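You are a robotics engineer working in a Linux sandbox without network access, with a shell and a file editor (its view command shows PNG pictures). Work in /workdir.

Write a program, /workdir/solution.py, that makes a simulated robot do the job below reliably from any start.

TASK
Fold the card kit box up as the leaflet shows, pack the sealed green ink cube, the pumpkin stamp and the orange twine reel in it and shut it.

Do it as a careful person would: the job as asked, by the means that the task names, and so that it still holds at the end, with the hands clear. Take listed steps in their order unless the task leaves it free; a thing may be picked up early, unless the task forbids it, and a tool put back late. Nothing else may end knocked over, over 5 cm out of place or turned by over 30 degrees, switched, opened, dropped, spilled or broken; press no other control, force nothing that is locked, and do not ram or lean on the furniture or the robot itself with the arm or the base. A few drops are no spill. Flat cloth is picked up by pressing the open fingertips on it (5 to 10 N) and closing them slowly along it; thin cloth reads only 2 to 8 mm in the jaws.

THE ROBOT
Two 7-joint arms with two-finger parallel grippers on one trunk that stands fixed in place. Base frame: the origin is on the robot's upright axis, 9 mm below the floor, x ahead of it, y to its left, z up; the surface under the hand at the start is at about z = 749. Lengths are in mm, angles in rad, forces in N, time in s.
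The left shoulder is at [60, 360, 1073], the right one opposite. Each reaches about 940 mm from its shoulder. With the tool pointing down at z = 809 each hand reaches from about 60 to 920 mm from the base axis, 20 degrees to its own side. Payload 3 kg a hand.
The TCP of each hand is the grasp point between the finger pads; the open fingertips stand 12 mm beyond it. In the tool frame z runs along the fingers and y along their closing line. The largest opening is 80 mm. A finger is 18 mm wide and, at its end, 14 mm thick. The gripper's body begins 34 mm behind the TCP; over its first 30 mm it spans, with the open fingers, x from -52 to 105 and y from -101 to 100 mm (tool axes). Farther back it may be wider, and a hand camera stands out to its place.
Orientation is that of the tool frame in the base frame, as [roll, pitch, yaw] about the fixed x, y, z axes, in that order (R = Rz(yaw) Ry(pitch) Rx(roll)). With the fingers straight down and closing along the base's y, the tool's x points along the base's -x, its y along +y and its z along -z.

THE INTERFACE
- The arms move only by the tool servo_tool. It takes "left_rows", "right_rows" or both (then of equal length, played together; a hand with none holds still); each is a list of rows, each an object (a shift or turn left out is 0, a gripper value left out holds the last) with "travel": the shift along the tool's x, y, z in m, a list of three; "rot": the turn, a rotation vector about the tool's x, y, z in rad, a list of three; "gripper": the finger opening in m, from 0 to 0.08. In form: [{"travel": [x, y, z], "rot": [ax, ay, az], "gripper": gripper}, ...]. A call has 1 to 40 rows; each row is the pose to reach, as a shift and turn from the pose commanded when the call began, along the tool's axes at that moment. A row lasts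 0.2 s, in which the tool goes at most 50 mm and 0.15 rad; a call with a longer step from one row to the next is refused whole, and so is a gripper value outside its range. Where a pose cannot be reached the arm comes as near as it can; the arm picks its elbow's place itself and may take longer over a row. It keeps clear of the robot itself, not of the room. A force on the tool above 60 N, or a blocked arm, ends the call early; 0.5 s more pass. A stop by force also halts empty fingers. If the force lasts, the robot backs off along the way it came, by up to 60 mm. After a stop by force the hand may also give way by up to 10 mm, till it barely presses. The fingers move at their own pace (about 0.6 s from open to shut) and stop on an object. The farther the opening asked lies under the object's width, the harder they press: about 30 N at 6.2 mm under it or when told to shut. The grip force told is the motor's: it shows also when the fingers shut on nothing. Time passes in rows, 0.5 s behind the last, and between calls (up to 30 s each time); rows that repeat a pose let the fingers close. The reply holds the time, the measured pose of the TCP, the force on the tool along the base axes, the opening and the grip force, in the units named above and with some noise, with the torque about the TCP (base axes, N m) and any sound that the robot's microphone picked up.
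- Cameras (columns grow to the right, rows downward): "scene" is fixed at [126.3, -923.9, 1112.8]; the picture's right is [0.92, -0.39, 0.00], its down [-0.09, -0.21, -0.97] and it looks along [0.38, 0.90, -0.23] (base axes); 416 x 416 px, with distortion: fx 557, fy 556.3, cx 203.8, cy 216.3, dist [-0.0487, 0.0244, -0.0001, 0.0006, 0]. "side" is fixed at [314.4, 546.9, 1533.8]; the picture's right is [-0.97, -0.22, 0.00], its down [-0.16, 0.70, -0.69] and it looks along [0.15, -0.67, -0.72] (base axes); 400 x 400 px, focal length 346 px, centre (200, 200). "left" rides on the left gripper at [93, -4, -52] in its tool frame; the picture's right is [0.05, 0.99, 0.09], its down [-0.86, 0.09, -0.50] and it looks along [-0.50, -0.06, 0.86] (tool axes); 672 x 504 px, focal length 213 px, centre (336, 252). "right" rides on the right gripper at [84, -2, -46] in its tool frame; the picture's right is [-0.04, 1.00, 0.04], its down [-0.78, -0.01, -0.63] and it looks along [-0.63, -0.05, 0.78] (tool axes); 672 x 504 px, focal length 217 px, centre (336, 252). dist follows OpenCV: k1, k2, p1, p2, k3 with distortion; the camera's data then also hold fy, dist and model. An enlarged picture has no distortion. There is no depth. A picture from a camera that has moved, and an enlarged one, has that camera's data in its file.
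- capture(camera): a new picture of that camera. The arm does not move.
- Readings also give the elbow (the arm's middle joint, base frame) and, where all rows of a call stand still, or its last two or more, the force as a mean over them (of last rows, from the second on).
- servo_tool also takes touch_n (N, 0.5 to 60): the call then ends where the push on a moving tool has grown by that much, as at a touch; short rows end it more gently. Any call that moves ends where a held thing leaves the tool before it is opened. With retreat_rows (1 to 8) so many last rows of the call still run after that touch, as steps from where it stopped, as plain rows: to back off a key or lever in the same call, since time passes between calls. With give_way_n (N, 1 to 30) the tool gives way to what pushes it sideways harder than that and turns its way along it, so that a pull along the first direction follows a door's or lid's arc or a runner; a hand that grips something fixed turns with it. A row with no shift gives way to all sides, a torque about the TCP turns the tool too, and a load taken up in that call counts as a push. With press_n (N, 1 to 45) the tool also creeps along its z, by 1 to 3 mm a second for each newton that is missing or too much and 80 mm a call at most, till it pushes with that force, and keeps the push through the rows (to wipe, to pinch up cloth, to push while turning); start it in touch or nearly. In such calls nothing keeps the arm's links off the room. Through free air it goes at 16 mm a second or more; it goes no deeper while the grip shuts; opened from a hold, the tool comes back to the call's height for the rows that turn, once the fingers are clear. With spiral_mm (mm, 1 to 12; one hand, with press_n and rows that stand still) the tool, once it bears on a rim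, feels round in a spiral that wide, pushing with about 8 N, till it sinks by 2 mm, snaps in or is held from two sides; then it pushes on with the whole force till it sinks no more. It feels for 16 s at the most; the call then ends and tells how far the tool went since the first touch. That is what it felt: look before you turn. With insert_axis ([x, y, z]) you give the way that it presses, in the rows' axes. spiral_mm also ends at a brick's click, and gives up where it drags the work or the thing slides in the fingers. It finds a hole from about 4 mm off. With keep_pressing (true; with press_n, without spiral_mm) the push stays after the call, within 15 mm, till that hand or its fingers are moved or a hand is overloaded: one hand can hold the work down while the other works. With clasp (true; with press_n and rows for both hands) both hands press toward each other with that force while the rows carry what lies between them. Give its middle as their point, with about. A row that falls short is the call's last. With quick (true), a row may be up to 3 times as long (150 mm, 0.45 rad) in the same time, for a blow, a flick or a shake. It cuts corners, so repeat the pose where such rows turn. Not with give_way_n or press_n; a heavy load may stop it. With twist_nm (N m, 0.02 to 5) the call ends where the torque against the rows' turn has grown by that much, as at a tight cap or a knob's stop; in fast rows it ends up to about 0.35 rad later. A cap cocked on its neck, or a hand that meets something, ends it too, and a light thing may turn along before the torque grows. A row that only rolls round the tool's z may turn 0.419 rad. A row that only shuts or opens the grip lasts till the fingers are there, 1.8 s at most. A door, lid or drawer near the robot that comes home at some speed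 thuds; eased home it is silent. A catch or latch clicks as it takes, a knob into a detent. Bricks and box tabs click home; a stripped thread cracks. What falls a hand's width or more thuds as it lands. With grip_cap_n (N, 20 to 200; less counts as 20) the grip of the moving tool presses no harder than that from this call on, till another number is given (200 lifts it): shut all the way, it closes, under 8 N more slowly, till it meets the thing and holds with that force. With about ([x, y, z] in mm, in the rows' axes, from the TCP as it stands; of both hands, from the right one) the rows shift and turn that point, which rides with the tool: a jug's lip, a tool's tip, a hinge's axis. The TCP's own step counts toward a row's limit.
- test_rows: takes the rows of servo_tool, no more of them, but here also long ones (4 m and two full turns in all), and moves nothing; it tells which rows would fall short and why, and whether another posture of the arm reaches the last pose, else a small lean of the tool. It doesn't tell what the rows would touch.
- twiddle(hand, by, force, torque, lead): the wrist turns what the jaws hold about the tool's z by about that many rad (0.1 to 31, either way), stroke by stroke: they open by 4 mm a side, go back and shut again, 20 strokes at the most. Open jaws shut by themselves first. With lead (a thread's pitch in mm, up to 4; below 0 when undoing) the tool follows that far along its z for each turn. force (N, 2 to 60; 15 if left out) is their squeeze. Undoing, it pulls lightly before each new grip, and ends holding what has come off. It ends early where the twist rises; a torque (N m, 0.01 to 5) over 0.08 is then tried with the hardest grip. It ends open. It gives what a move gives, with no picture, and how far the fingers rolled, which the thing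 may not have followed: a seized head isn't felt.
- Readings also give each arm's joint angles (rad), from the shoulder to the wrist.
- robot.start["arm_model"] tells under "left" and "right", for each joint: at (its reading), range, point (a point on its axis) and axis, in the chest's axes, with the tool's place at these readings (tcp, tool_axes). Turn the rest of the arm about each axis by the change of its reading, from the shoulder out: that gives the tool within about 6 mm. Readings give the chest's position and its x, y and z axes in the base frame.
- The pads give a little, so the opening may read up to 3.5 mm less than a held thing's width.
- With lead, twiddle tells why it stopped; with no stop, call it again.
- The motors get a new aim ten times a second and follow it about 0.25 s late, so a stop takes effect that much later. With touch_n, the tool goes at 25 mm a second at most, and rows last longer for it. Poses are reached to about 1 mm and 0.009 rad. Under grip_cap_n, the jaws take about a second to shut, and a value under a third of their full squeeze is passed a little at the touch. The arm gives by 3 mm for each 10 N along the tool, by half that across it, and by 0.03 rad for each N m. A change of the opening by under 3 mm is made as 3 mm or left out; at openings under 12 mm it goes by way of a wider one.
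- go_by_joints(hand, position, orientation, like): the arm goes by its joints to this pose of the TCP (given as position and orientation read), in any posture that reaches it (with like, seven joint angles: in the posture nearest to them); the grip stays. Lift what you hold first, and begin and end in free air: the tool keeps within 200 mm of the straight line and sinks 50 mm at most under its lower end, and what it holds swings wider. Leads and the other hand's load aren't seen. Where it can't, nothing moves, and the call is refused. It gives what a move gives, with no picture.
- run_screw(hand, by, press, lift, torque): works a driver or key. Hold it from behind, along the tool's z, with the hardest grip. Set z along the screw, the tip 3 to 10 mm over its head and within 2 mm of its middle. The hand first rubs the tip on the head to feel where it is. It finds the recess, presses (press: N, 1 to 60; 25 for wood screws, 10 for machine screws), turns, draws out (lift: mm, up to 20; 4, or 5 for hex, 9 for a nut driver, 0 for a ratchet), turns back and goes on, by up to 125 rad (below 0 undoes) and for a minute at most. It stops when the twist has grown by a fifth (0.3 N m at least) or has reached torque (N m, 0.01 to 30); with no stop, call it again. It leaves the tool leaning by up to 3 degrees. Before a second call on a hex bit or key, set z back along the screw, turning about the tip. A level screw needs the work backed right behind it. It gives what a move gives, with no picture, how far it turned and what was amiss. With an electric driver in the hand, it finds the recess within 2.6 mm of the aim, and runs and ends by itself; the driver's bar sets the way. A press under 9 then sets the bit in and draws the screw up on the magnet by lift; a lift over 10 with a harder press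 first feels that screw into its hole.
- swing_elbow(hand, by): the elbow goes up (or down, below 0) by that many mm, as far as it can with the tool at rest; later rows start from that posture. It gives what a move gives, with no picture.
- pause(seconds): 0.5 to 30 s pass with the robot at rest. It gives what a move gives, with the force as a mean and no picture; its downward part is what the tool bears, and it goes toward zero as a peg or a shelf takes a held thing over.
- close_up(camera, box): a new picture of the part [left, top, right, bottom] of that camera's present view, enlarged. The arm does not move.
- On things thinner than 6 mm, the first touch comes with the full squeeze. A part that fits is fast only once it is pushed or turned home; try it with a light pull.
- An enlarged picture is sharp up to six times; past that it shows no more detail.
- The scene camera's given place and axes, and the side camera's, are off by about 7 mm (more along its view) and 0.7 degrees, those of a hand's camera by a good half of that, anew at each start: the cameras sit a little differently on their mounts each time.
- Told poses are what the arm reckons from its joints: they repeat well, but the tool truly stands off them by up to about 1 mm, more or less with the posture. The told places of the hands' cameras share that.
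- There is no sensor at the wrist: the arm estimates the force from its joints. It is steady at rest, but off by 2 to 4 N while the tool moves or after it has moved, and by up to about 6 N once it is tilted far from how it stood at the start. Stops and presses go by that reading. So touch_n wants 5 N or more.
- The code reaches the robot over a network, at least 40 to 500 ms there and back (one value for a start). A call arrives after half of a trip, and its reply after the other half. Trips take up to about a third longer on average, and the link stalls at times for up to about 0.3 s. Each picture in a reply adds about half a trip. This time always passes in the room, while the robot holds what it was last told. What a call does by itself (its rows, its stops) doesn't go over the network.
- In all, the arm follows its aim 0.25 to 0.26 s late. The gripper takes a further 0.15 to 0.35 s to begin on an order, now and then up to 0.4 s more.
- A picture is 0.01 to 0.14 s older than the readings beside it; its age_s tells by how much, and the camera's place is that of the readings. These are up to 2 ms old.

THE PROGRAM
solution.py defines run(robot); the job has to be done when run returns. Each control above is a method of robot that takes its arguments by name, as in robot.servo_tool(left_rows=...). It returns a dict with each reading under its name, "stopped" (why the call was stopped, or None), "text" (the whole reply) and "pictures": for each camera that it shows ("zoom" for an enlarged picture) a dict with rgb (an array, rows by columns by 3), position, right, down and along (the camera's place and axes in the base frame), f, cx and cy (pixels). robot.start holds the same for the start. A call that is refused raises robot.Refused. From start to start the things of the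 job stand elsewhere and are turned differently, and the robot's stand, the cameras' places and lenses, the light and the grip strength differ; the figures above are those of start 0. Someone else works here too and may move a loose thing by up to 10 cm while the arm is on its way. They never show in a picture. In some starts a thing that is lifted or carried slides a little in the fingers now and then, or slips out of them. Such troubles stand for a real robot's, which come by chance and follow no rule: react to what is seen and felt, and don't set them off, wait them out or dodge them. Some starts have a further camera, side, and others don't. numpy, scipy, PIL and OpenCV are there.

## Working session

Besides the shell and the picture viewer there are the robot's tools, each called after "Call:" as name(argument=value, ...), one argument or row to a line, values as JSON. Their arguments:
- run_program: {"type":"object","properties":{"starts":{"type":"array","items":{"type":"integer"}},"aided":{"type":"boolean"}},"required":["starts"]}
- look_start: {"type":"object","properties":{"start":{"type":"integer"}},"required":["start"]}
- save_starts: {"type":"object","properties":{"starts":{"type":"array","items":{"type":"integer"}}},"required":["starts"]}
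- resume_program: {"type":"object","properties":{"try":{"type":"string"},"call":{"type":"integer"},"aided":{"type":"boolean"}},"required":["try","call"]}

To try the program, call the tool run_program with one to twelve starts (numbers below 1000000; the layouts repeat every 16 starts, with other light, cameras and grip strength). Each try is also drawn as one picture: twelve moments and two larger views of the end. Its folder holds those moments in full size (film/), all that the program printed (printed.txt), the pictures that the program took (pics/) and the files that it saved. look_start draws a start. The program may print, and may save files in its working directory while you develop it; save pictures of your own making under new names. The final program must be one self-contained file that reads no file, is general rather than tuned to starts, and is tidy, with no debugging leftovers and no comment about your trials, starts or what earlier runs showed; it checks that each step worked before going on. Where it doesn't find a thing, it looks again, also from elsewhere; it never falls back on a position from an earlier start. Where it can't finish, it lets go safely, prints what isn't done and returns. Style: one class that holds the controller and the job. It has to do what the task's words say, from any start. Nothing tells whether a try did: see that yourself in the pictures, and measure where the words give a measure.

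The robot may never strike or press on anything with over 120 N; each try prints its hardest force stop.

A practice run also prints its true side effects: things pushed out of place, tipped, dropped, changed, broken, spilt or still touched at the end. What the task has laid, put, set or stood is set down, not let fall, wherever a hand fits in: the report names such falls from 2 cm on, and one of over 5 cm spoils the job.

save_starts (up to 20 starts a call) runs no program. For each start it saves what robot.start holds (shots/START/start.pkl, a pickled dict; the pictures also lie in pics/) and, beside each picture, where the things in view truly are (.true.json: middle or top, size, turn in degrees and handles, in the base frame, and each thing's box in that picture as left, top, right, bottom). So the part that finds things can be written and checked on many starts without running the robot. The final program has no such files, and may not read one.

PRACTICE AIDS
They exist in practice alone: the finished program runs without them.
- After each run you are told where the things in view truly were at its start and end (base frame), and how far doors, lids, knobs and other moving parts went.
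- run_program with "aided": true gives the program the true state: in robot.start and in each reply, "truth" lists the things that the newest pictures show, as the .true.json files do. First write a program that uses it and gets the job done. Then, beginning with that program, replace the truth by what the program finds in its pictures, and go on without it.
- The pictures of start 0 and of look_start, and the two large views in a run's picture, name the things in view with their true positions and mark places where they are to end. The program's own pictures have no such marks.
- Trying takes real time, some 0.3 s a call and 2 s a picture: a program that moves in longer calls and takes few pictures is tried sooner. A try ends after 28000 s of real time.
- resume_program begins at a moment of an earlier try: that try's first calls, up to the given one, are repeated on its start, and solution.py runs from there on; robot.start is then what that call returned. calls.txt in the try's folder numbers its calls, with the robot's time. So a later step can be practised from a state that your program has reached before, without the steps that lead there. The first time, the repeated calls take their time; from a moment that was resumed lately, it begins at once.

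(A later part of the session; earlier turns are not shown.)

```bash
cd /workdir && ls && cat dev/mk && cat dev/lib.py
```

```text
__pycache__
dev
pics
runs
shots
solution.py
start0
tmp
cd /workdir
python3 - "$@" <<'F' > solution.py
import sys,json,glob
if len(sys.argv)>1:
    f=glob.glob('runs/%03d_*/**/states.json'%int(sys.argv[1]),recursive=True)[0]
    z=json.load(open(f))[sys.argv[2]]; z['n']=int(sys.argv[-1]); print('RESUME=',repr(z))
else: print('RESUME=None')
F
cat dev/lib.py dev/job.py dev/run.py >> solution.py; python3 -m py_compile solution.py
python3 tmp/dry.py 2>&1 | tail -4
import numpy as np, json, cv2
from scipy.spatial.transform import Rotation as Rot
A=lambda *a: np.array(a,float)
def rx(d): return Rot.from_euler('x',d,degrees=True).as_matrix()
def ry(d): return Rot.from_euler('y',d,degrees=True).as_matrix()
def rz(d): return Rot.from_euler('z',d,degrees=True).as_matrix()
DOWN=np.diag([1.,-1,-1])   # camera toward +x
np.set_printoptions(precision=1,suppress=True,linewidth=200)
SH={'right side':'Rs','left side':'Ls','right front ear':'Rfe','left front ear':'Lfe','right back ear':'Rbe','left back ear':'Lbe','front wall':'fw','wall top':'wt','inner wall':'iw','back wall':'bw','lid':'lid','right lid wing':'Rw','left lid wing':'Lw','lid flap':'fl'}
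ARM={'left': {'at': [0.18169, -0.01431, 0.1028, 2.11988, 0.00262, 1.0362, 0.28344], 'range': [[-2.86234, 2.86234], [-1.72788, 1.72788], [-2.86234, 2.86234], [0.10472, 3.03687], [-2.86234, 2.86234], [-0.57596, 3.12414], [-3.64774, 2.07694]], 'point': [[60.0, 360.0, 0.0], [60.0, 360.0, 0.0], [55.6, 360.8, 316.0], [134.7, 337.7, 317.1], [492.2, 233.3, 192.4], [492.2, 233.3, 192.4], [576.7, 208.7, 85.3]], 'axis': [[0.0, 0.0, -1.0], [0.1807, 0.9835, 0.0], [0.014, -0.0026, -0.9999], [0.2806, 0.9598, 0.0015], [-0.8259, 0.2407, 0.5098], [0.2793, 0.9602, -0.0009], [0.0006, 0.0007, 1.0]], 'slides': [False, False, False, False, False, False, False], 'tcp': [576.6, 208.6, -14.7], 'tool_axes': [[-1.0, -0.0003, 0.0006], [-0.0003, 1.0, -0.0007], [-0.0006, -0.0007, -1.0]]}, 'right': {'at': [0.09756, 0.12235, 0.08046, 2.06315, -0.01222, 0.95627, 0.18378], 'range': [[-2.86234, 2.86234], [-1.72788, 1.72788], [-2.86234, 2.86234], [0.10472, 3.03687], [-2.86234, 2.86234], [-0.57596, 3.12414], [-3.64774, 2.07694]], 'point': [[60.0, -360.0, 0.0], [60.0, -360.0, 0.0], [98.4, -356.2, 313.6], [178.9, -341.7, 303.6], [534.4, -276.5, 149.7], [534.4, -276.5, 149.7], [620.9, -260.3, 42.8]], 'axis': [[0.0, 0.0, 1.0], [-0.0974, 0.9952, 0.0], [0.1214, 0.0119, 0.9925], [-0.1764, 0.9843, 0.0098], [0.8034, 0.1497, -0.5763], [-0.1834, 0.983, -0.0002], [0.0003, -0.0001, -1.0]], 'slides': [False, False, False, False, False, False, False], 'tcp': [620.9, -260.4, -57.2], 'tool_axes': [[-1.0, -0.0006, -0.0003], [-0.0006, 1.0, -0.0001], [0.0003, -0.0001, -1.0]]}}
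class Abort(Exception): pass
class Dev:
    def __init__(s,robot):
        s.r=robot; s.st=robot.start; s.cmd={}; s.T={}; s.grip={}; s.n=0
        s.take(robot.start)
        for h in('left','right'): s.sync(h); s.grip[h]=s.st[h+'_finger_gap']
        s.O=np.zeros(3); s.B=np.eye(3); s.states={}; s.mem={}
        if RESUME:
            z=RESUME; s.n=z['n']; s.O=np.array(z['O']); s.B=np.array(z['B']); s.mem=z['mem']
            s.cmd={h:(np.array(p),np.array(R)) for h,(p,R) in z['cmd'].items()}
            s.T={**z['T'],**s.T}
    def keep(s):
        s.states[s.n]=dict(n=s.n,O=s.O.tolist(),B=s.B.tolist(),cmd={h:(p.tolist(),R.tolist()) for h,(p,R) in s.cmd.items()},mem=dict(s.mem),T=dict(s.T))
    def take(s,r):
        if 'left_position' in r: s.st=r
        s.fresh=set()
        for t in r.get('truth') or []: s.T[t['name']]=t; s.fresh.add(t['name'])
        return r
    def pose(s,h): return np.array(s.st[h+'_position']),Rot.from_euler('xyz',s.st[h+'_orientation']).as_matrix()
    def sync(s,h): s.cmd[h]=s.pose(h)
    def frame(s,z=None):
        t=s.T['card kit box']; s.O=A(t['centre'][0],t['centre'][1],t['foot_top_z'][0] if z is None else z); s.B=rz(t['yaw'])
    def loc(s,h,meas=False):
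        p,R=s.pose(h) if meas else s.cmd[h]; return s.B.T@(p-s.O),s.B.T@R
    def go(s,left=None,right=None,v=200,w=0.7,hold=0,tag=None,**kw):
        """waypoints (p,R[,grip]) in box frame"""
        W={h:(x if isinstance(x,list) else [x]) for h,x in(('left',left),('right',right)) if x is not None}
        m=max(len(x) for x in W.values()); cur={h:s.cmd[h] for h in W}; path={h:[] for h in W}
        for i in range(m):
            tg={};n=1
            for h,x in W.items():
                q=x[min(i,len(x)-1)]
                p=cur[h][0] if q[0] is None else s.O+s.B@np.array(q[0],float); R=cur[h][1] if q[1] is None else s.B@q[1]
                rv=Rot.from_matrix(cur[h][1].T@R).as_rotvec(); tg[h]=(p,R,rv,q[2] if len(q)>2 else None)
                n=max(n,int(np.ceil(max(np.linalg.norm(p-cur[h][0])/(v*.2),np.linalg.norm(rv)/(w*.2)))))
            for h,(p,R,rv,g) in tg.items():
                for k in range(1,n+1): path[h].append((cur[h][0]+(p-cur[h][0])*k/n,cur[h][1]@Rot.from_rotvec(rv*k/n).as_matrix(),g))
                cur[h]=(p,R)
        for h in W: path[h]+=[path[h][-1]]*hold
        N=len(path[h])
        for a in range(0,N,40):
            rows={}
            for h in W:
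                p0,R0=s.cmd[h]; rows[h+'_rows']=[]
                for p,R,g in path[h][a:a+40]:
                    d=dict(travel=list(R0.T@(p-p0)/1000),rot=list(Rot.from_matrix(R0.T@R).as_rotvec()))
                    if g is not None: d['gripper']=g/1000
                    rows[h+'_rows'].append(d)
                s.cmd[h]=(p,R)
            r=s.take(s.r.servo_tool(**rows,**kw)); s.n+=1; s.keep()
            ex=[l for l in r['text'].split('\n') if not l.startswith(('stops so','t:','left_','right_','chest','left joints','right joints','truth'))]
            if ex: print('  !',ex)
            if 'out of reach' in r['text'] or 'passed its limit' in r['text']:
                s.log('ABORT'); raise Abort()
            if r['stopped']:
                for h in W: s.sync(h)
                break
        if tag is not None: s.log(tag,list(W))
        return r
    def fk(s,h,q):
        m=ARM[h]; R=np.eye(3); t=np.array(s.st['chest position'],float); ax=[]
        for a,c,d in zip(np.array(m['axis']),np.array(m['point']),q-m['at']):
            ax.append((R@a,R@c+t)); Q=Rot.from_rotvec(a*d).as_matrix(); t=t+R@(c-Q@c); R=R@Q
        p=R@m['tcp']+t
        return p,R@np.array(m['tool_axes']).T,np.array([np.r_[np.cross(a,p-c)/300,a] for a,c in ax]).T
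    def ik(s,h,p,R,q5=-.9):
        lo,hi=np.array(ARM[h]['range']).T; best=None
        for q7 in(-.8,-2.6,1.):
            q=A(0,.8,.6,2,q5,.6,q7)
            for _ in range(60):
                p1,R1,J=s.fk(h,q); e=np.r_[(p-p1)/300,Rot.from_matrix(R@R1.T).as_rotvec()]; J[:,4]=0
                if np.linalg.norm(e)<1e-3: return q
                d=J.T@np.linalg.solve(J@J.T+1e-4*np.eye(6),e); q=np.clip(q+d*min(1,.4/abs(d).max()),lo,hi)
    def place(s,h,w,q5=-.9,tag='place'):
        p,R=s.O+s.B@w[0],s.B@w[1]; q=s.ik(h,p,R,q5)
        s.take(s.r.go_by_joints(hand=h,position=list(p),orientation=list(Rot.from_matrix(R).as_euler('xyz')),like=list(q))); s.n+=1
        s.cmd[h]=(p,R); s.keep(); s.log(tag,[h])
    def test(s,h,ws):
        p0,R0=s.cmd[h]
        rows=[dict(travel=list(R0.T@(s.O+s.B@q[0]-p0)/1000),rot=list(Rot.from_matrix(R0.T@s.B@q[1]).as_rotvec())) for q in ws]
        s.n+=1; return s.r.test_rows(**{h+'_rows':rows})
    def log(s,tag,hs=('left','right')):
        s.keep()
        o=f'{s.n} {tag}:'
        for h in hs:
            o+=f" {h[0]}{s.loc(h,1)[0]} e{s.loc(h,1)[0]-s.loc(h)[0]} F{s.B.T@np.array(s.st[h+'_wrist_force'])} g{s.st[h+'_finger_gap']} w{s.st[h+'_joint angles'][4]:.1f}"
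            e=np.degrees(Rot.from_matrix(s.cmd[h][1].T@s.pose(h)[1]).magnitude())
            if e>1: o+=f' rot{e:.0f}'
            if tag=='ABORT' or tag.endswith('*'): o+=f" el{s.st[h+'_elbow']} q{np.round(s.st[h+'_joint angles'],2).tolist()}"
        print(' '.join(o.replace('[ ','[').split()),s.ang())
    def ang(s,full=False):
        o=[]; last=getattr(s,'last',{})
        for k,n in SH.items():
            t=s.T.get('card kit box '+k)
            if t and (full or t['now']!=last.get(n,0)): o.append(f"{n}={t['now']:.0f}"+('' if t['name'] in s.fresh else '?')); last[n]=t['now']
        t=s.T.get('card kit box')
        if t:
            b=(tuple(t['centre']),t['yaw'],t['tilt'])
            if b!=last.get('b'): o.append(f"box{t['centre']},{t['yaw']},{t['tilt']}".replace('.0','')); last['b']=b
        s.last=last
        return '| '+' '.join(o)
    def cap(s,cam):
        s.n+=1; return s.take(s.r.capture(camera=cam))['pictures'][cam]
    def zoom(s,cam,P,X,half):
        d=np.array(X)-P['position']; z=d@P['along']; c=A(P['cx']+P['f']*(d@P['right'])/z,P['cy']+P['f']*(d@P['down'])/z); r=half*P['f']/z
        s.n+=1; return s.take(s.r.close_up(camera=cam,box=[int(max(0,x)) for x in(c[0]-r,c[1]-r,c[0]+r,c[1]+r)]))['pictures']['zoom']
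def ori(az,lean_az=0,lean=0):
    """tool x toward azimuth az; top of the hand leans toward lean_az"""
    return rz(lean_az)@ry(lean)@rz(-lean_az)@rz(az)@DOWN
def at(p,R,off=(0,0,12),g=None):
    return (np.array(p,float)-R@np.array(off,float),R)+(() if g is None else (g,))
cs=lambda a:np.cos(np.radians(a)); sn=lambda a:np.sin(np.radians(a))

def run(robot):
    d=Job(robot)
    try: main(d)
    except Abort: d.look()
    finally: json.dump(d.states,open('states.json','w'))
```

```bash
cd /workdir && cat dev/job.py && cat dev/run.py && cat tmp/dry.py && ls runs | tail -20
```

```text
class Job(Dev):
    END={'left':1,'right':-1}
    def upright(s,h,lean=12): e=s.END[h]; return ori(90*e,90*e,lean)
    def F(s,h): return s.B.T@np.array(s.st[h+'_wrist_force'])
    def mv(s,h,ws,**k): return s.go(**{h:ws},**k)
    def shift(s,h,d,g=None):
        p,R=s.loc(h); return (p+np.array(d,float),R)+(() if g is None else (g,))
    def posture(s,h):
        if not -1.5<s.st[h+'_joint angles'][4]<-.6: s.place(h,s.loc(h),tag='posture')
    def hold(s,h,v=40,N=28):
        R=s.upright(h); e=s.END[h]
        s.mv(h,[at((0,e*(v+15),75),R,g=70),at((0,e*v,12),R)],v=200); f0=s.F(h)[2]
        s.mv(h,[at((0,e*v,-4),R)],v=40)
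        f=s.F(h)[2]-f0
        if abs(f-N)>4: s.mv(h,s.shift(h,(0,0,np.clip((f-N)*.35,-4,4))),v=40)
        s.log('hold',[h])
    def unhold(s,h):
        e=s.END[h]; s.mv(h,[s.shift(h,(0,0,20)),at((0,e*55,75),s.upright(h)),at((0,e*90,90),s.upright(h))],v=200)
    def side(s,h,k):
        e=s.END[h]; v=45
        if k<0: P=lambda u,z,g=0: at((k*(u+14),v*e,z),ori(90*e),g=0)
        else: P=lambda u,z,g=70: at((u,v*e,z-.3),ori(90*e,0,4.5),(0,g/2*e,12),g)
        arc=lambda r,dz,aa:[P(76.5+r*cs(a),dz+r*sn(a)) for a in aa]
        s.mv(h,[P(124,60),P(124,8)],v=240)
        s.mv(h,[P(123,-.5),P(111.5,-.5)],v=30,tag='pre')
        s.mv(h,arc(35,0,(10,20,32)),v=16,hold=1,tag='p1')
        s.mv(h,[P(122,14),P(123,.5)],v=100,tag='rest')
        s.mv(h,[P(114,.5)]+arc(37,-3,(20,32,45,60))+[P(80,29,50),P(63,27,50)],v=40,hold=8,tag='p2')
        s.mv(h,[P(100,32,50),P(102,70,50)],v=200,tag='rel')
    def ear(s,h,k):
        e=s.END[h]; R=s.upright(h,10)
        P=lambda u,v,z,t=0: at((k*u,e*v,z),ry(-t)@R,g=0)
        t=12*(k>0)
        s.mv(h,[P(122,92,75,t)],v=240); s.posture(h)
        s.mv(h,[P(122,92,22,t)],v=240)
        s.mv(h,[P(95,100,22,t/2),P(70,97,25),P(52,80,30),P(49,63.5,30)],v=80,hold=8,tag='ear')
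        s.mv(h,[P(40,100,35),P(40,105,75)],v=200,tag='rel')
    def drag(s,du,dv):
        R=ori(180)
        s.place('right',at((-140,50,60),R))
        s.go(right=at((-140,50,8),R,g=80),v=200)
        s.go(right=at((-140,50,1),R),v=30)
        s.go(right=at((-127+du,50,1),R),v=60,tag='pushed')
        s.go(right=[at((-135+du,50,1),R),at((-135+du,50,100),R)],v=200)
    def sides(s):
        s.hold('left'); s.side('right',-1)
        s.unhold('left'); s.hold('right'); s.side('left',1)
    def ears(s):
        s.ear('left',1); s.ear('left',-1); s.posture('left')
        s.unhold('right'); s.hold('left')
        s.ear('right',1); s.ear('right',-1)
    def look(s):
        s.cap('left');s.cap('right'); s.log('look',[])
    def free(s,up=None):
        s.look(); s.frame(735.3)
        for h in('left','right'):
            if s.loc(h)[0][2]<40 and up is None: s.mv(h,s.shift(h,(0,0,45)))
            s.sync(h); s.place(h,s.loc(h))
        s.frame(735.3)
    def hold2(s,h,u,v,g,lean,N=28):
        R=s.upright(h,lean); e=s.END[h]; P=lambda z,dv=0: at((u,e*(v+dv),z),R,(8.75,0,12),g)
        s.mv(h,[P(70,10),P(12)],v=200); f0=s.F(h)[2]
        s.mv(h,[P(-7)],v=40)
        f=s.F(h)[2]-f0
        if abs(f-N)>4: s.mv(h,s.shift(h,(0,0,np.clip((f-N)*.35,-4,4))),v=40)
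        s.log('hold',[h])
    def hold_far(s,v=26,lean=20):
        h='left'; R=ry(-6)@s.upright(h,lean)
        def P(u,z):
            p=at((0,v,z),R,(8.75,-54,12))[0]; p[0]=u-(R@A(0,40,-5))[0]; return p,R,80
        s.mv(h,[P(108,65),P(108,14)],v=200)
        s.mv(h,[P(77,12)],v=80,tag='side')
        s.mv(h,[P(76.5,-8)],v=40,tag='hold side')
    def crease_front(s,u=-25):
        h='right'
        P=lambda d,z,lean=5,g=60: at((u,d-66.5,z),ori(180,270,lean),(0,-g/2,12),g)
        s.place(h,P(-96,90))
        s.mv(h,[P(-96,8)],v=200)
        s.mv(h,[P(-96,-1)],v=30); p,R=s.loc(h,1); z=(p+R@A(0,-30,12))[2]+.5; print(z)
        s.mv(h,[P(-96,z),P(-90,z),P(-84.5,z+.3)],v=30,tag='pre')
        s.mv(h,[P(-84.5,8)],v=16,hold=1,tag='p1')
        s.mv(h,[P(-93,6),P(-93,z),P(-85,z)],v=30,tag='pre2')
        s.mv(h,[P(-83,13),P(-77,25),P(-69,30,10)],v=30,tag='p2')
        s.mv(h,[P(-60,31,16),P(-54,30,20)],v=40,tag='p3')
        if s.T['card kit box wall top']['now']<25: raise Abort()
        s.mv(h,[P(-54,30,20,g) for g in(50,40,30,20,10)],v=40,tag='narrow')
        K=lambda a,l,g=0: at((u,-66.5-41*cs(a),1.5+41*sn(a)),ori(180,270,l),(0,0,12+30),g)
        s.mv(h,[K(2,20)],hold=3,grip_cap_n=20,tag='pinch')
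        s.mv(h,[K(15,20),K(30,20)],v=40,tag='k30')
        s.mv(h,[K(45,20),K(60,17)],v=40,tag='k60')
        s.mv(h,[K(75,12),K(90,5)],v=40,tag='k90')
        s.mv(h,[K(100,3)],v=40,hold=5,tag='k100')
        s.mv(h,[K(85,10,40)]*3,v=60); s.mv(h,s.shift(h,(0,-30,35)),tag='rel')
    def roll(s,first=True):
        h='right'
        def P(u,d,z,az=0,tilt=24,lean=16):
            R=rz(az)@ry(-tilt)@s.upright(h,lean)
            p=at((0,d-66.5,z),R,(0,-40,12))[0]; p[0]=u-(R@A(0,40,12))[0]; return p,R,80
        if first:
          s.mv(h,[P(-114,-75,100),P(-114,-70,60)],v=150,tag='span')
          s.mv(h,[P(-114,-34,58,-10),P(-114,-13,58,-17)],v=60,tag='up')
          s.mv(h,[P(-79,-11,58,-17),P(-78.5,0,60,-12)],v=50,tag='side in')
        for w in((-78.5,14,61,-4,24,14),(-78,30,55,0,20,10),(-78,40,46,0,14,7),(-78,42,36,0,8,4)): s.mv(h,[P(*w)],v=40,tag='roll')
    def lock(s):
        h='right'; u=2
        s.mv('left',[s.shift('left',(0,0,18)),s.shift('left',(10,10,60)),s.shift('left',(0,130,100))],v=150,tag='away')
        Q=lambda d,z,az,tilt,g=80: at((u,d-66.5,z),rz(az)@ry(-tilt)@ori(270),(0,-g/2,12),g)
        s.mv(h,[Q(42,36,0,-10)],tag='over')
        s.mv(h,[Q(38,35,45,-11),Q(32,33,90,-9)],tag='swung')
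        s.mv(h,[Q(30,25,90,0),Q(26,21,90,0,60),Q(22,20,90,0,40)],v=60,tag='down'); s.look()
        s.mv(h,[Q(3.5+g/2,17,90,0,g) for g in(30,22)],v=30,hold=2,tag='close')
        s.mv(h,[Q(3.5+g/2,17,90,0,g) for g in(14,)],v=30,hold=2,tag='close')
        s.mv(h,[Q(3.5+g/2,17,90,0,g) for g in(7,)],v=30,hold=2,tag='close')
def main(s):
    h='right'; s.frame(735.3)
    Q=lambda z,g,v=0: at((0,v+3-66.5,z),ori(360),(0,0,12),g)
    s.mv(h,[Q(70,70)]); s.mv(h,[at((0,-62,70),s.upright(h,15)),at((0,-62,50),s.upright(h,15))])
    s.mv(h,[at((0,-62,31),s.upright(h,15))],v=40,tag='press')
    h='left'; R=s.upright(h,10)
    P=lambda a,z=24: at((-(75-44*sn(a)+11*cs(a)*-1*-1*0),63.5+44*cs(a)+9*sn(a),z),R,g=0)
    s.mv(h,[at((-40,110,80),R,g=0),at((-40,110,24),R)])
    for a in(90,110,120,130,145):
        s.mv(h,[P(a)],v=40,tag='a%d'%a)
        if np.linalg.norm(s.F(h))>14: break
    s.mv(h,[P(a)],hold=6); s.mv(h,[P(80),at((-30,105,24),R),at((-30,105,80),R)],tag='rel')
    s.look()
"""dry run of solution.py against a fake robot that follows commands exactly"""
import sys,pickle,runpy,os,io,contextlib,numpy as np
from scipy.spatial.transform import Rotation as Rot
class Fake:
    class Refused(Exception): pass
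    def __init__(s,res):
        s.start=pickle.load(open('/workdir/shots/1/start.pkl','rb')); s.st=dict(s.start); s.t=0
        if res:
            for h,(p,R) in res['cmd'].items(): s.st[h+'_position']=p; s.st[h+'_orientation']=list(Rot.from_matrix(R).as_euler('xyz'))
        import json,glob
        s.st['truth']=list(json.load(open('/workdir/runs/036_start1/states.json'))['75']['T'].values()) if not res else []
        s.start=dict(s.st)
    def rep(s): return dict(s.st,text='t: 0',stopped=None)
    def servo_tool(s,**k):
        for h in('left','right'):
            if h+'_rows' in k:
                r=k[h+'_rows']; R=Rot.from_euler('xyz',s.st[h+'_orientation']); n=len(r)
                s.st[h+'_position']=list(s.st[h+'_position']+R.apply(r[-1]['travel'])*1000); s.st[h+'_orientation']=list((R*Rot.from_rotvec(r[-1]['rot'])).as_euler('xyz'))
                P=np.array([[0,0,0]]+[x['travel'] for x in r]); Q=Rot.from_rotvec([[0,0,0]]+[x['rot'] for x in r])
                assert np.linalg.norm(np.diff(P,axis=0),axis=1).max()<=.05 and (Q[:-1].inv()*Q[1:]).magnitude().max()<=.15,'step too long'
                assert all(0<=x.get('gripper',0)<=.08 for x in r)
        s.t+=n*.2+.7; return s.rep()
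    def go_by_joints(s,hand,position,orientation,like=None):
        s.st[hand+'_position']=position; s.st[hand+'_orientation']=orientation; s.t+=2; return s.rep()
    def capture(s,camera): return s.rep()
    def close_up(s,camera,box): return dict(s.rep(),pictures={'zoom':s.st['pictures'][camera]})
os.chdir('/tmp'); g=runpy.run_path('/workdir/solution.py'); r=Fake(g['RESUME'])
with contextlib.redirect_stdout(io.StringIO()): g['run'](r)
print('dry ok, about %.0f s'%r.t)
026_start1
027_start1
028_start1
029_start1
030_start1
031_start1
032_start1
033_start1
034_start1
035_start1
036_start1
037_start1
038_start1
039_start1
040_start1
041_start1
042_start1
043_start1
044_start1
045_start1
```

```bash
cd /workdir && ls runs/045_start1 runs/045_start1/pics runs/045_start1/film | head -60; cat runs/045_start1/printed.txt; ls tmp; tail -5 runs/045_start1/calls.txt | cut -c1-200
```

```text
runs/045_start1:
calls.txt
film
film.png
pics
printed.txt
solution.py
states.json

runs/045_start1/film:
00_210s.png
01_210s.png
02_221s.png
03_221s.png
04_221s.png
05_233s.png
06_233s.png
07_246s.png
08_246s.png
09_246s.png
10_249s.png
11_249s.png

runs/045_start1/pics:
194_left.json
194_left.png
195_right.json
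195_right.png
141 press: r[-0. -64.3 56.5] e[-0. 0.8 13.9] F[-6. -8.5 28. ] g70.6 w-1.1 | Rs=88 Ls=88 Rfe=91 Lfe=91 Rbe=62 Lbe=60 fw=91 wt=80 iw=99 box[529, 208, 737],2,0
143 a90: l[-30.4 74.5 35.4] e[0.6 -0.1 -0.4] F[-1.6 1.2 0.1] g0.0 w-1.0 | Rfe=91 Lfe=91 Lbe=93
144 a110: l[-33.2 58.7 36.4] e[0.5 -0.3 0.6] F[0.1 1.9 -0.5] g0.0 w-1.0 | Lbe=120
145 a120: l[-36.3 51.4 36.5] e[0.6 0. 0.7] F[0.9 1.1 -0.1] g0.0 w-1.0 | Lbe=132
146 a130: l[-41.2 44. 36.3] e[0.1 -0.2 0.5] F[0.4 2.1 -1. ] g0.0 w-1.0 | Lbe=146
147 a145: l[-48.8 34.8 36.3] e[0.9 0.1 0.5] F[2.1 0.7 -1.2] g0.0 w-1.0 | Lbe=162
149 rel: l[-30.4 107.9 91.8] e[-0.4 0.8 -0. ] F[0.8 0.6 -1.1] g0.0 w-0.8 | Lbe=90
151 look: | 
a.png
arm.py
b.png
comp.py
dry.py
lay.py
m0.png
m1.png
m2.png
m3.png
mont.py
post.py
rect.py
sum.py
top.py
147 244.0 s servo_tool
148 246.2 s servo_tool
149 248.0 s servo_tool
150 248.3 s capture
151 248.8 s capture
```

View /workdir/start0/pics/000_side.png

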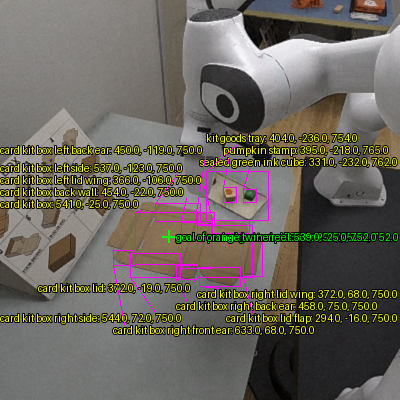

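View /workdir/runs/045_start1/film.png

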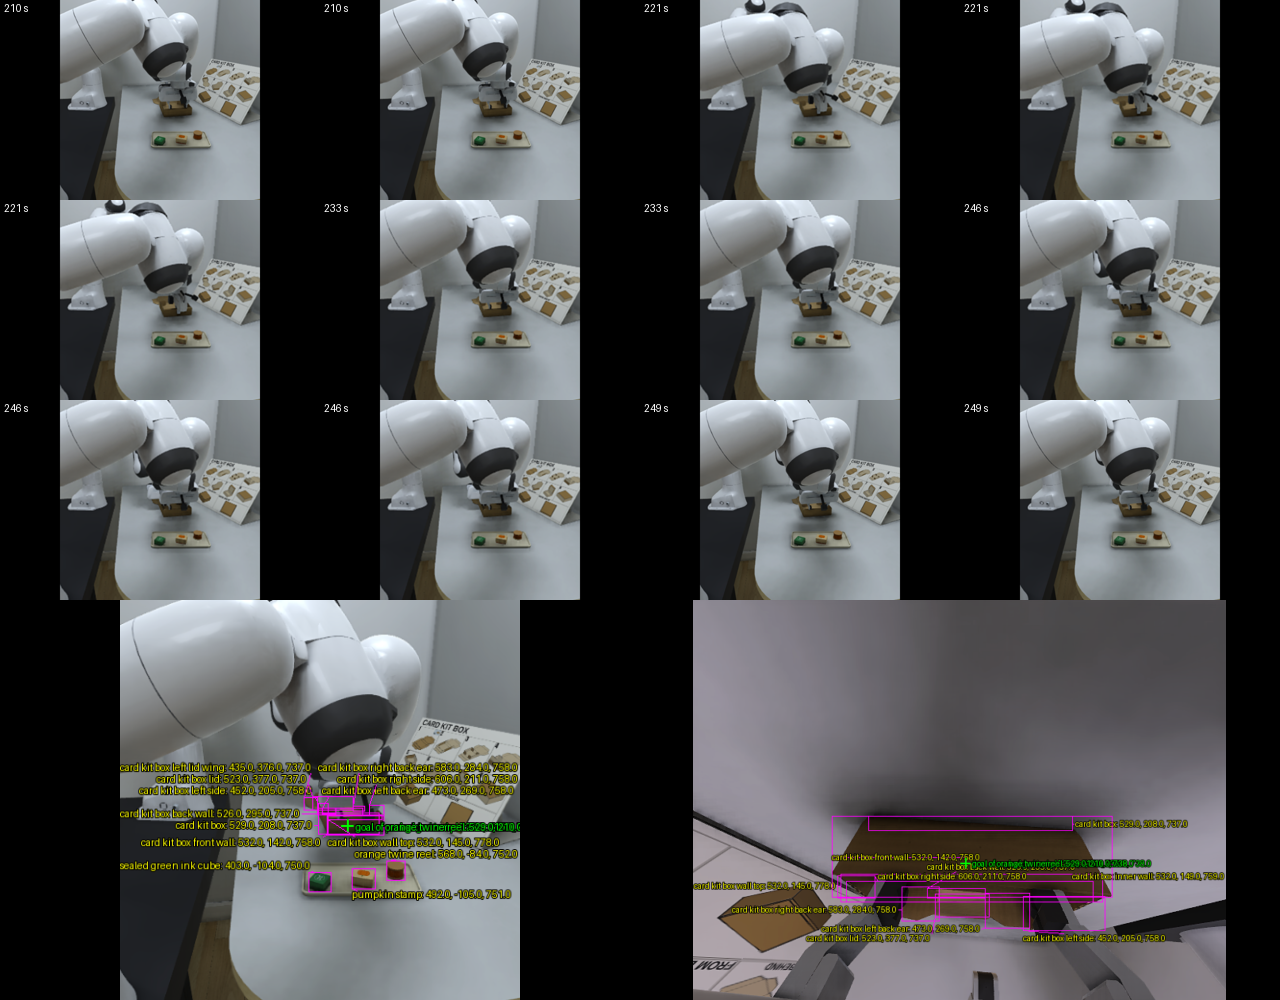

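```bash
cd /workdir && cat tmp/mont.py tmp/top.py tmp/lay.py tmp/rect.py; python3 -c "
import json
for t in json.load(open('shots/1/pics/000_scene.true.json')): print(t)
" | cut -c1-420
```

```text
import sys,cv2,numpy as np
def mont(fs,cols=2,h=504,flip=False,out='tmp/a.png'):
    ims=[]
    for f in fs:
        a=cv2.imread(f) if isinstance(f,str) else f
        a=cv2.resize(a,(int(a.shape[1]*h/a.shape[0]),h),interpolation=cv2.INTER_AREA if a.shape[0]>h else cv2.INTER_CUBIC)
        if flip:a=a[::-1,::-1].copy()
        if isinstance(f,str): cv2.putText(a,f.split('/')[-1][:-4],(3,14),0,0.5,(0,255,255),1)
        ims.append(a)
    w=max(a.shape[1] for a in ims)
    ims=[np.pad(a,((0,0),(0,w-a.shape[1]),(0,0))) for a in ims]
    while len(ims)%cols: ims.append(ims[0]*0)
    cv2.imwrite(out,np.vstack([np.hstack(ims[i:i+cols]) for i in range(0,len(ims),cols)]))
if __name__=='__main__':
    mont(sys.argv[4:],int(sys.argv[1]),int(sys.argv[2]),int(sys.argv[3]))
import pickle,cv2,numpy as np
ims=[]
S=0.27
ys,xs=np.meshgrid(np.arange(700,-500,-1/S),np.arange(1000,100,-1/S))
Z=[749,735,741,731,730,748,735,732,732,734,746,745,744,736,741,746]
for s in range(16):
    d=pickle.load(open(f'shots/{s}/start.pkl','rb'))
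    X=np.dstack([xs,ys,xs*0+Z[s]]);acc=np.zeros(xs.shape+(3,),'uint8')
    for c in('scene','side','right','left'):
        p=d['pictures'].get(c)
        if p is None: continue
        q=X-p['position'];z=q@p['along'];x=p['cx']+p['f']*(q@p['right'])/z;y=p['cy']+p['f']*(q@p['down'])/z
        h,w=p['rgb'].shape[:2]
        m=(z>0)&(x>0)&(x<w-1)&(y>0)&(y<(h-1 if c[0]=='s' else 335))
        acc[m]=cv2.remap(p['rgb'],x.astype('f'),y.astype('f'),1)[m]
    for x in(200,400,600,800): cv2.line(acc,(0,int((1000-x)*S)),(999,int((1000-x)*S)),(0,255,255) if x==400 else (0,0,255))
    for y in(400,200,0,-200): cv2.line(acc,(int((700-y)*S),0),(int((700-y)*S),999),(0,255,255) if y==0 else (0,0,255))
    cv2.putText(acc,str(s),(3,15),0,.6,(255,255,0),2)
    ims.append(np.pad(acc,((0,3),(0,3),(0,0))))
cv2.imwrite('tmp/a.png',np.vstack([np.hstack(ims[i:i+4]) for i in range(0,16,4)])[:,:,::-1])
import json,glob
for k in range(16):
    T={}
    for f in glob.glob(f'shots/{k}/pics/*.true.json'):
        j=json.load(open(f)); j=j if isinstance(j,list) else j.get('things',j)
        for t in j: T[t['name']]=t
    b=T.get('card kit box'); tr=[t for n,t in T.items() if 'tray' in n]
    print(k,b['centre'],b['yaw'],[(t['centre'],t['yaw']) for t in tr],[ (n,t['centre']) for n,t in T.items() if not n.startswith('card kit') and 'tray' not in n and not any(w in n for w in('cube','stamp','reel'))])
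import cv2,json,numpy as np
# box frame: u along yaw(88deg) , v = toward lid
yaw=np.radians(87.8); c=np.array([541,-25,752.])
U=np.array([np.cos(yaw),np.sin(yaw),0]);V=np.array([-np.sin(yaw),np.cos(yaw),0])
S=3
us,vs=np.meshgrid(np.arange(-130,130,1/S),np.arange(280,-170,-1/S))
X=c+us[...,None]*U+vs[...,None]*V
acc=np.zeros(us.shape+(3,));best=np.zeros(us.shape)+9
for i in range(10,16):
    p=json.load(open(f'runs/003_start0/pics/0{i}_zoom.json'));im=cv2.imread(f'runs/003_start0/pics/0{i}_zoom.png')
    d=X-p['position'];z=d@p['along']
    x=p['cx']+p['f']*(d@p['right'])/z;y=p['cy']+p['f']*(d@p['down'])/z
    w=np.maximum(abs(x-336)/336,abs(y-252)/252)
    r=cv2.remap(im,x.astype('f')-.5,y.astype('f')-.5,cv2.INTER_LINEAR)
    m=(w<best)&(w<1);acc[m]=r[m];best[m]=w[m]
acc=np.clip(acc*1.5,0,255).astype('uint8')
for v in range(-160,280,20):
    cv2.putText(acc,str(v),(0,int((280-v)*S)),0,.4,(0,255,255));cv2.line(acc,(0,(280-v)*S),(40,(280-v)*S),(0,255,255))
for u in range(-120,130,20):
    cv2.putText(acc,str(u),((u+130)*S,12),0,.4,(0,255,255));cv2.line(acc,((u+130)*S,0),((u+130)*S,30),(0,255,255))
cv2.imwrite('tmp/a.png',acc)
time_s
things
```

```bash
cd /workdir && python3 -c "
import json
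z=json.load(open('runs/045_start1/states.json'))['151']['T']
for n,t in z.items():
    if any(w in n for w in ('lid','back wall','goal','inner')) or n=='card kit box': print({k:v for k,v in t.items() if k not in('box',)})
" | cut -c1-700; ls runs/003_start0/pics | head -40
```

```text
{'name': 'card kit box', 'centre': [529.0, 208.0, 737.0], 'size': [153.0, 133.0, 3.0], 'yaw': 2.0, 'tilt': 0, 'foot_top_z': [735.0, 738.0]}
{'name': 'card kit box back wall', 'centre': [526.0, 295.0, 737.0], 'moves': 'turns', 'axis': [1.0, 0.04, 0.0], 'pivot': [527.0, 274.0, 737.0], 'now': -0.0, 'shut_open': [90.0, 0.0]}
{'name': 'card kit box inner wall', 'centre': [532.0, 149.0, 759.0], 'handles': [[532.0, 149.0, 747.0]], 'moves': 'turns', 'axis': [-1.0, -0.04, 0.0], 'pivot': [532.0, 149.0, 779.0], 'now': 99.2, 'shut_open': [90.0, 0.0]}
{'name': 'card kit box lid', 'centre': [523.0, 377.0, 737.0], 'moves': 'turns', 'axis': [1.0, 0.04, 0.0], 'pivot': [525.0, 315.0, 737.0], 'now': -0.0, 'shut_open': [90.0, 0.0]}
{'name': 'card kit box right lid wing', 'centre': [613.0, 382.0, 737.0], 'handles': [[623.0, 391.0, 737.0]], 'moves': 'turns', 'axis': [0.03, -1.0, 0.0], 'pivot': [598.0, 379.0, 737.0], 'now': 0.0, 'shut_open': [90.0, 0.0]}
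{'name': 'card kit box lid flap', 'centre': [524.0, 454.0, 737.0], 'handles': [[523.0, 463.0, 737.0]], 'moves': 'turns', 'axis': [1.0, 0.03, 0.0], 'pivot': [524.0, 438.0, 737.0], 'now': 0.0, 'shut_open': [90.0, 0.0]}
{'name': 'card kit box left lid wing', 'centre': [435.0, 376.0, 737.0], 'handles': [[425.0, 385.0, 737.0]], 'moves': 'turns', 'axis': [-0.04, 1.0, 0.0], 'pivot': [451.0, 374.0, 737.0], 'now': 0.0, 'shut_open': [90.0, 0.0]}
000_left.json
000_left.png
000_right.json
000_right.png
000_scene.json
000_scene.png
000_side.json
000_side.png
002_left.json
002_left.png
003_zoom.json
003_zoom.png
004_zoom.json
004_zoom.png
005_zoom.json
005_zoom.png
006_zoom.json
006_zoom.png
009_left.json
009_left.png
010_zoom.json
010_zoom.png
011_zoom.json
011_zoom.png
012_zoom.json
012_zoom.png
013_zoom.json
013_zoom.png
014_zoom.json
014_zoom.png
015_zoom.json
015_zoom.png
016_zoom.json
016_zoom.png
017_zoom.json
017_zoom.png
```

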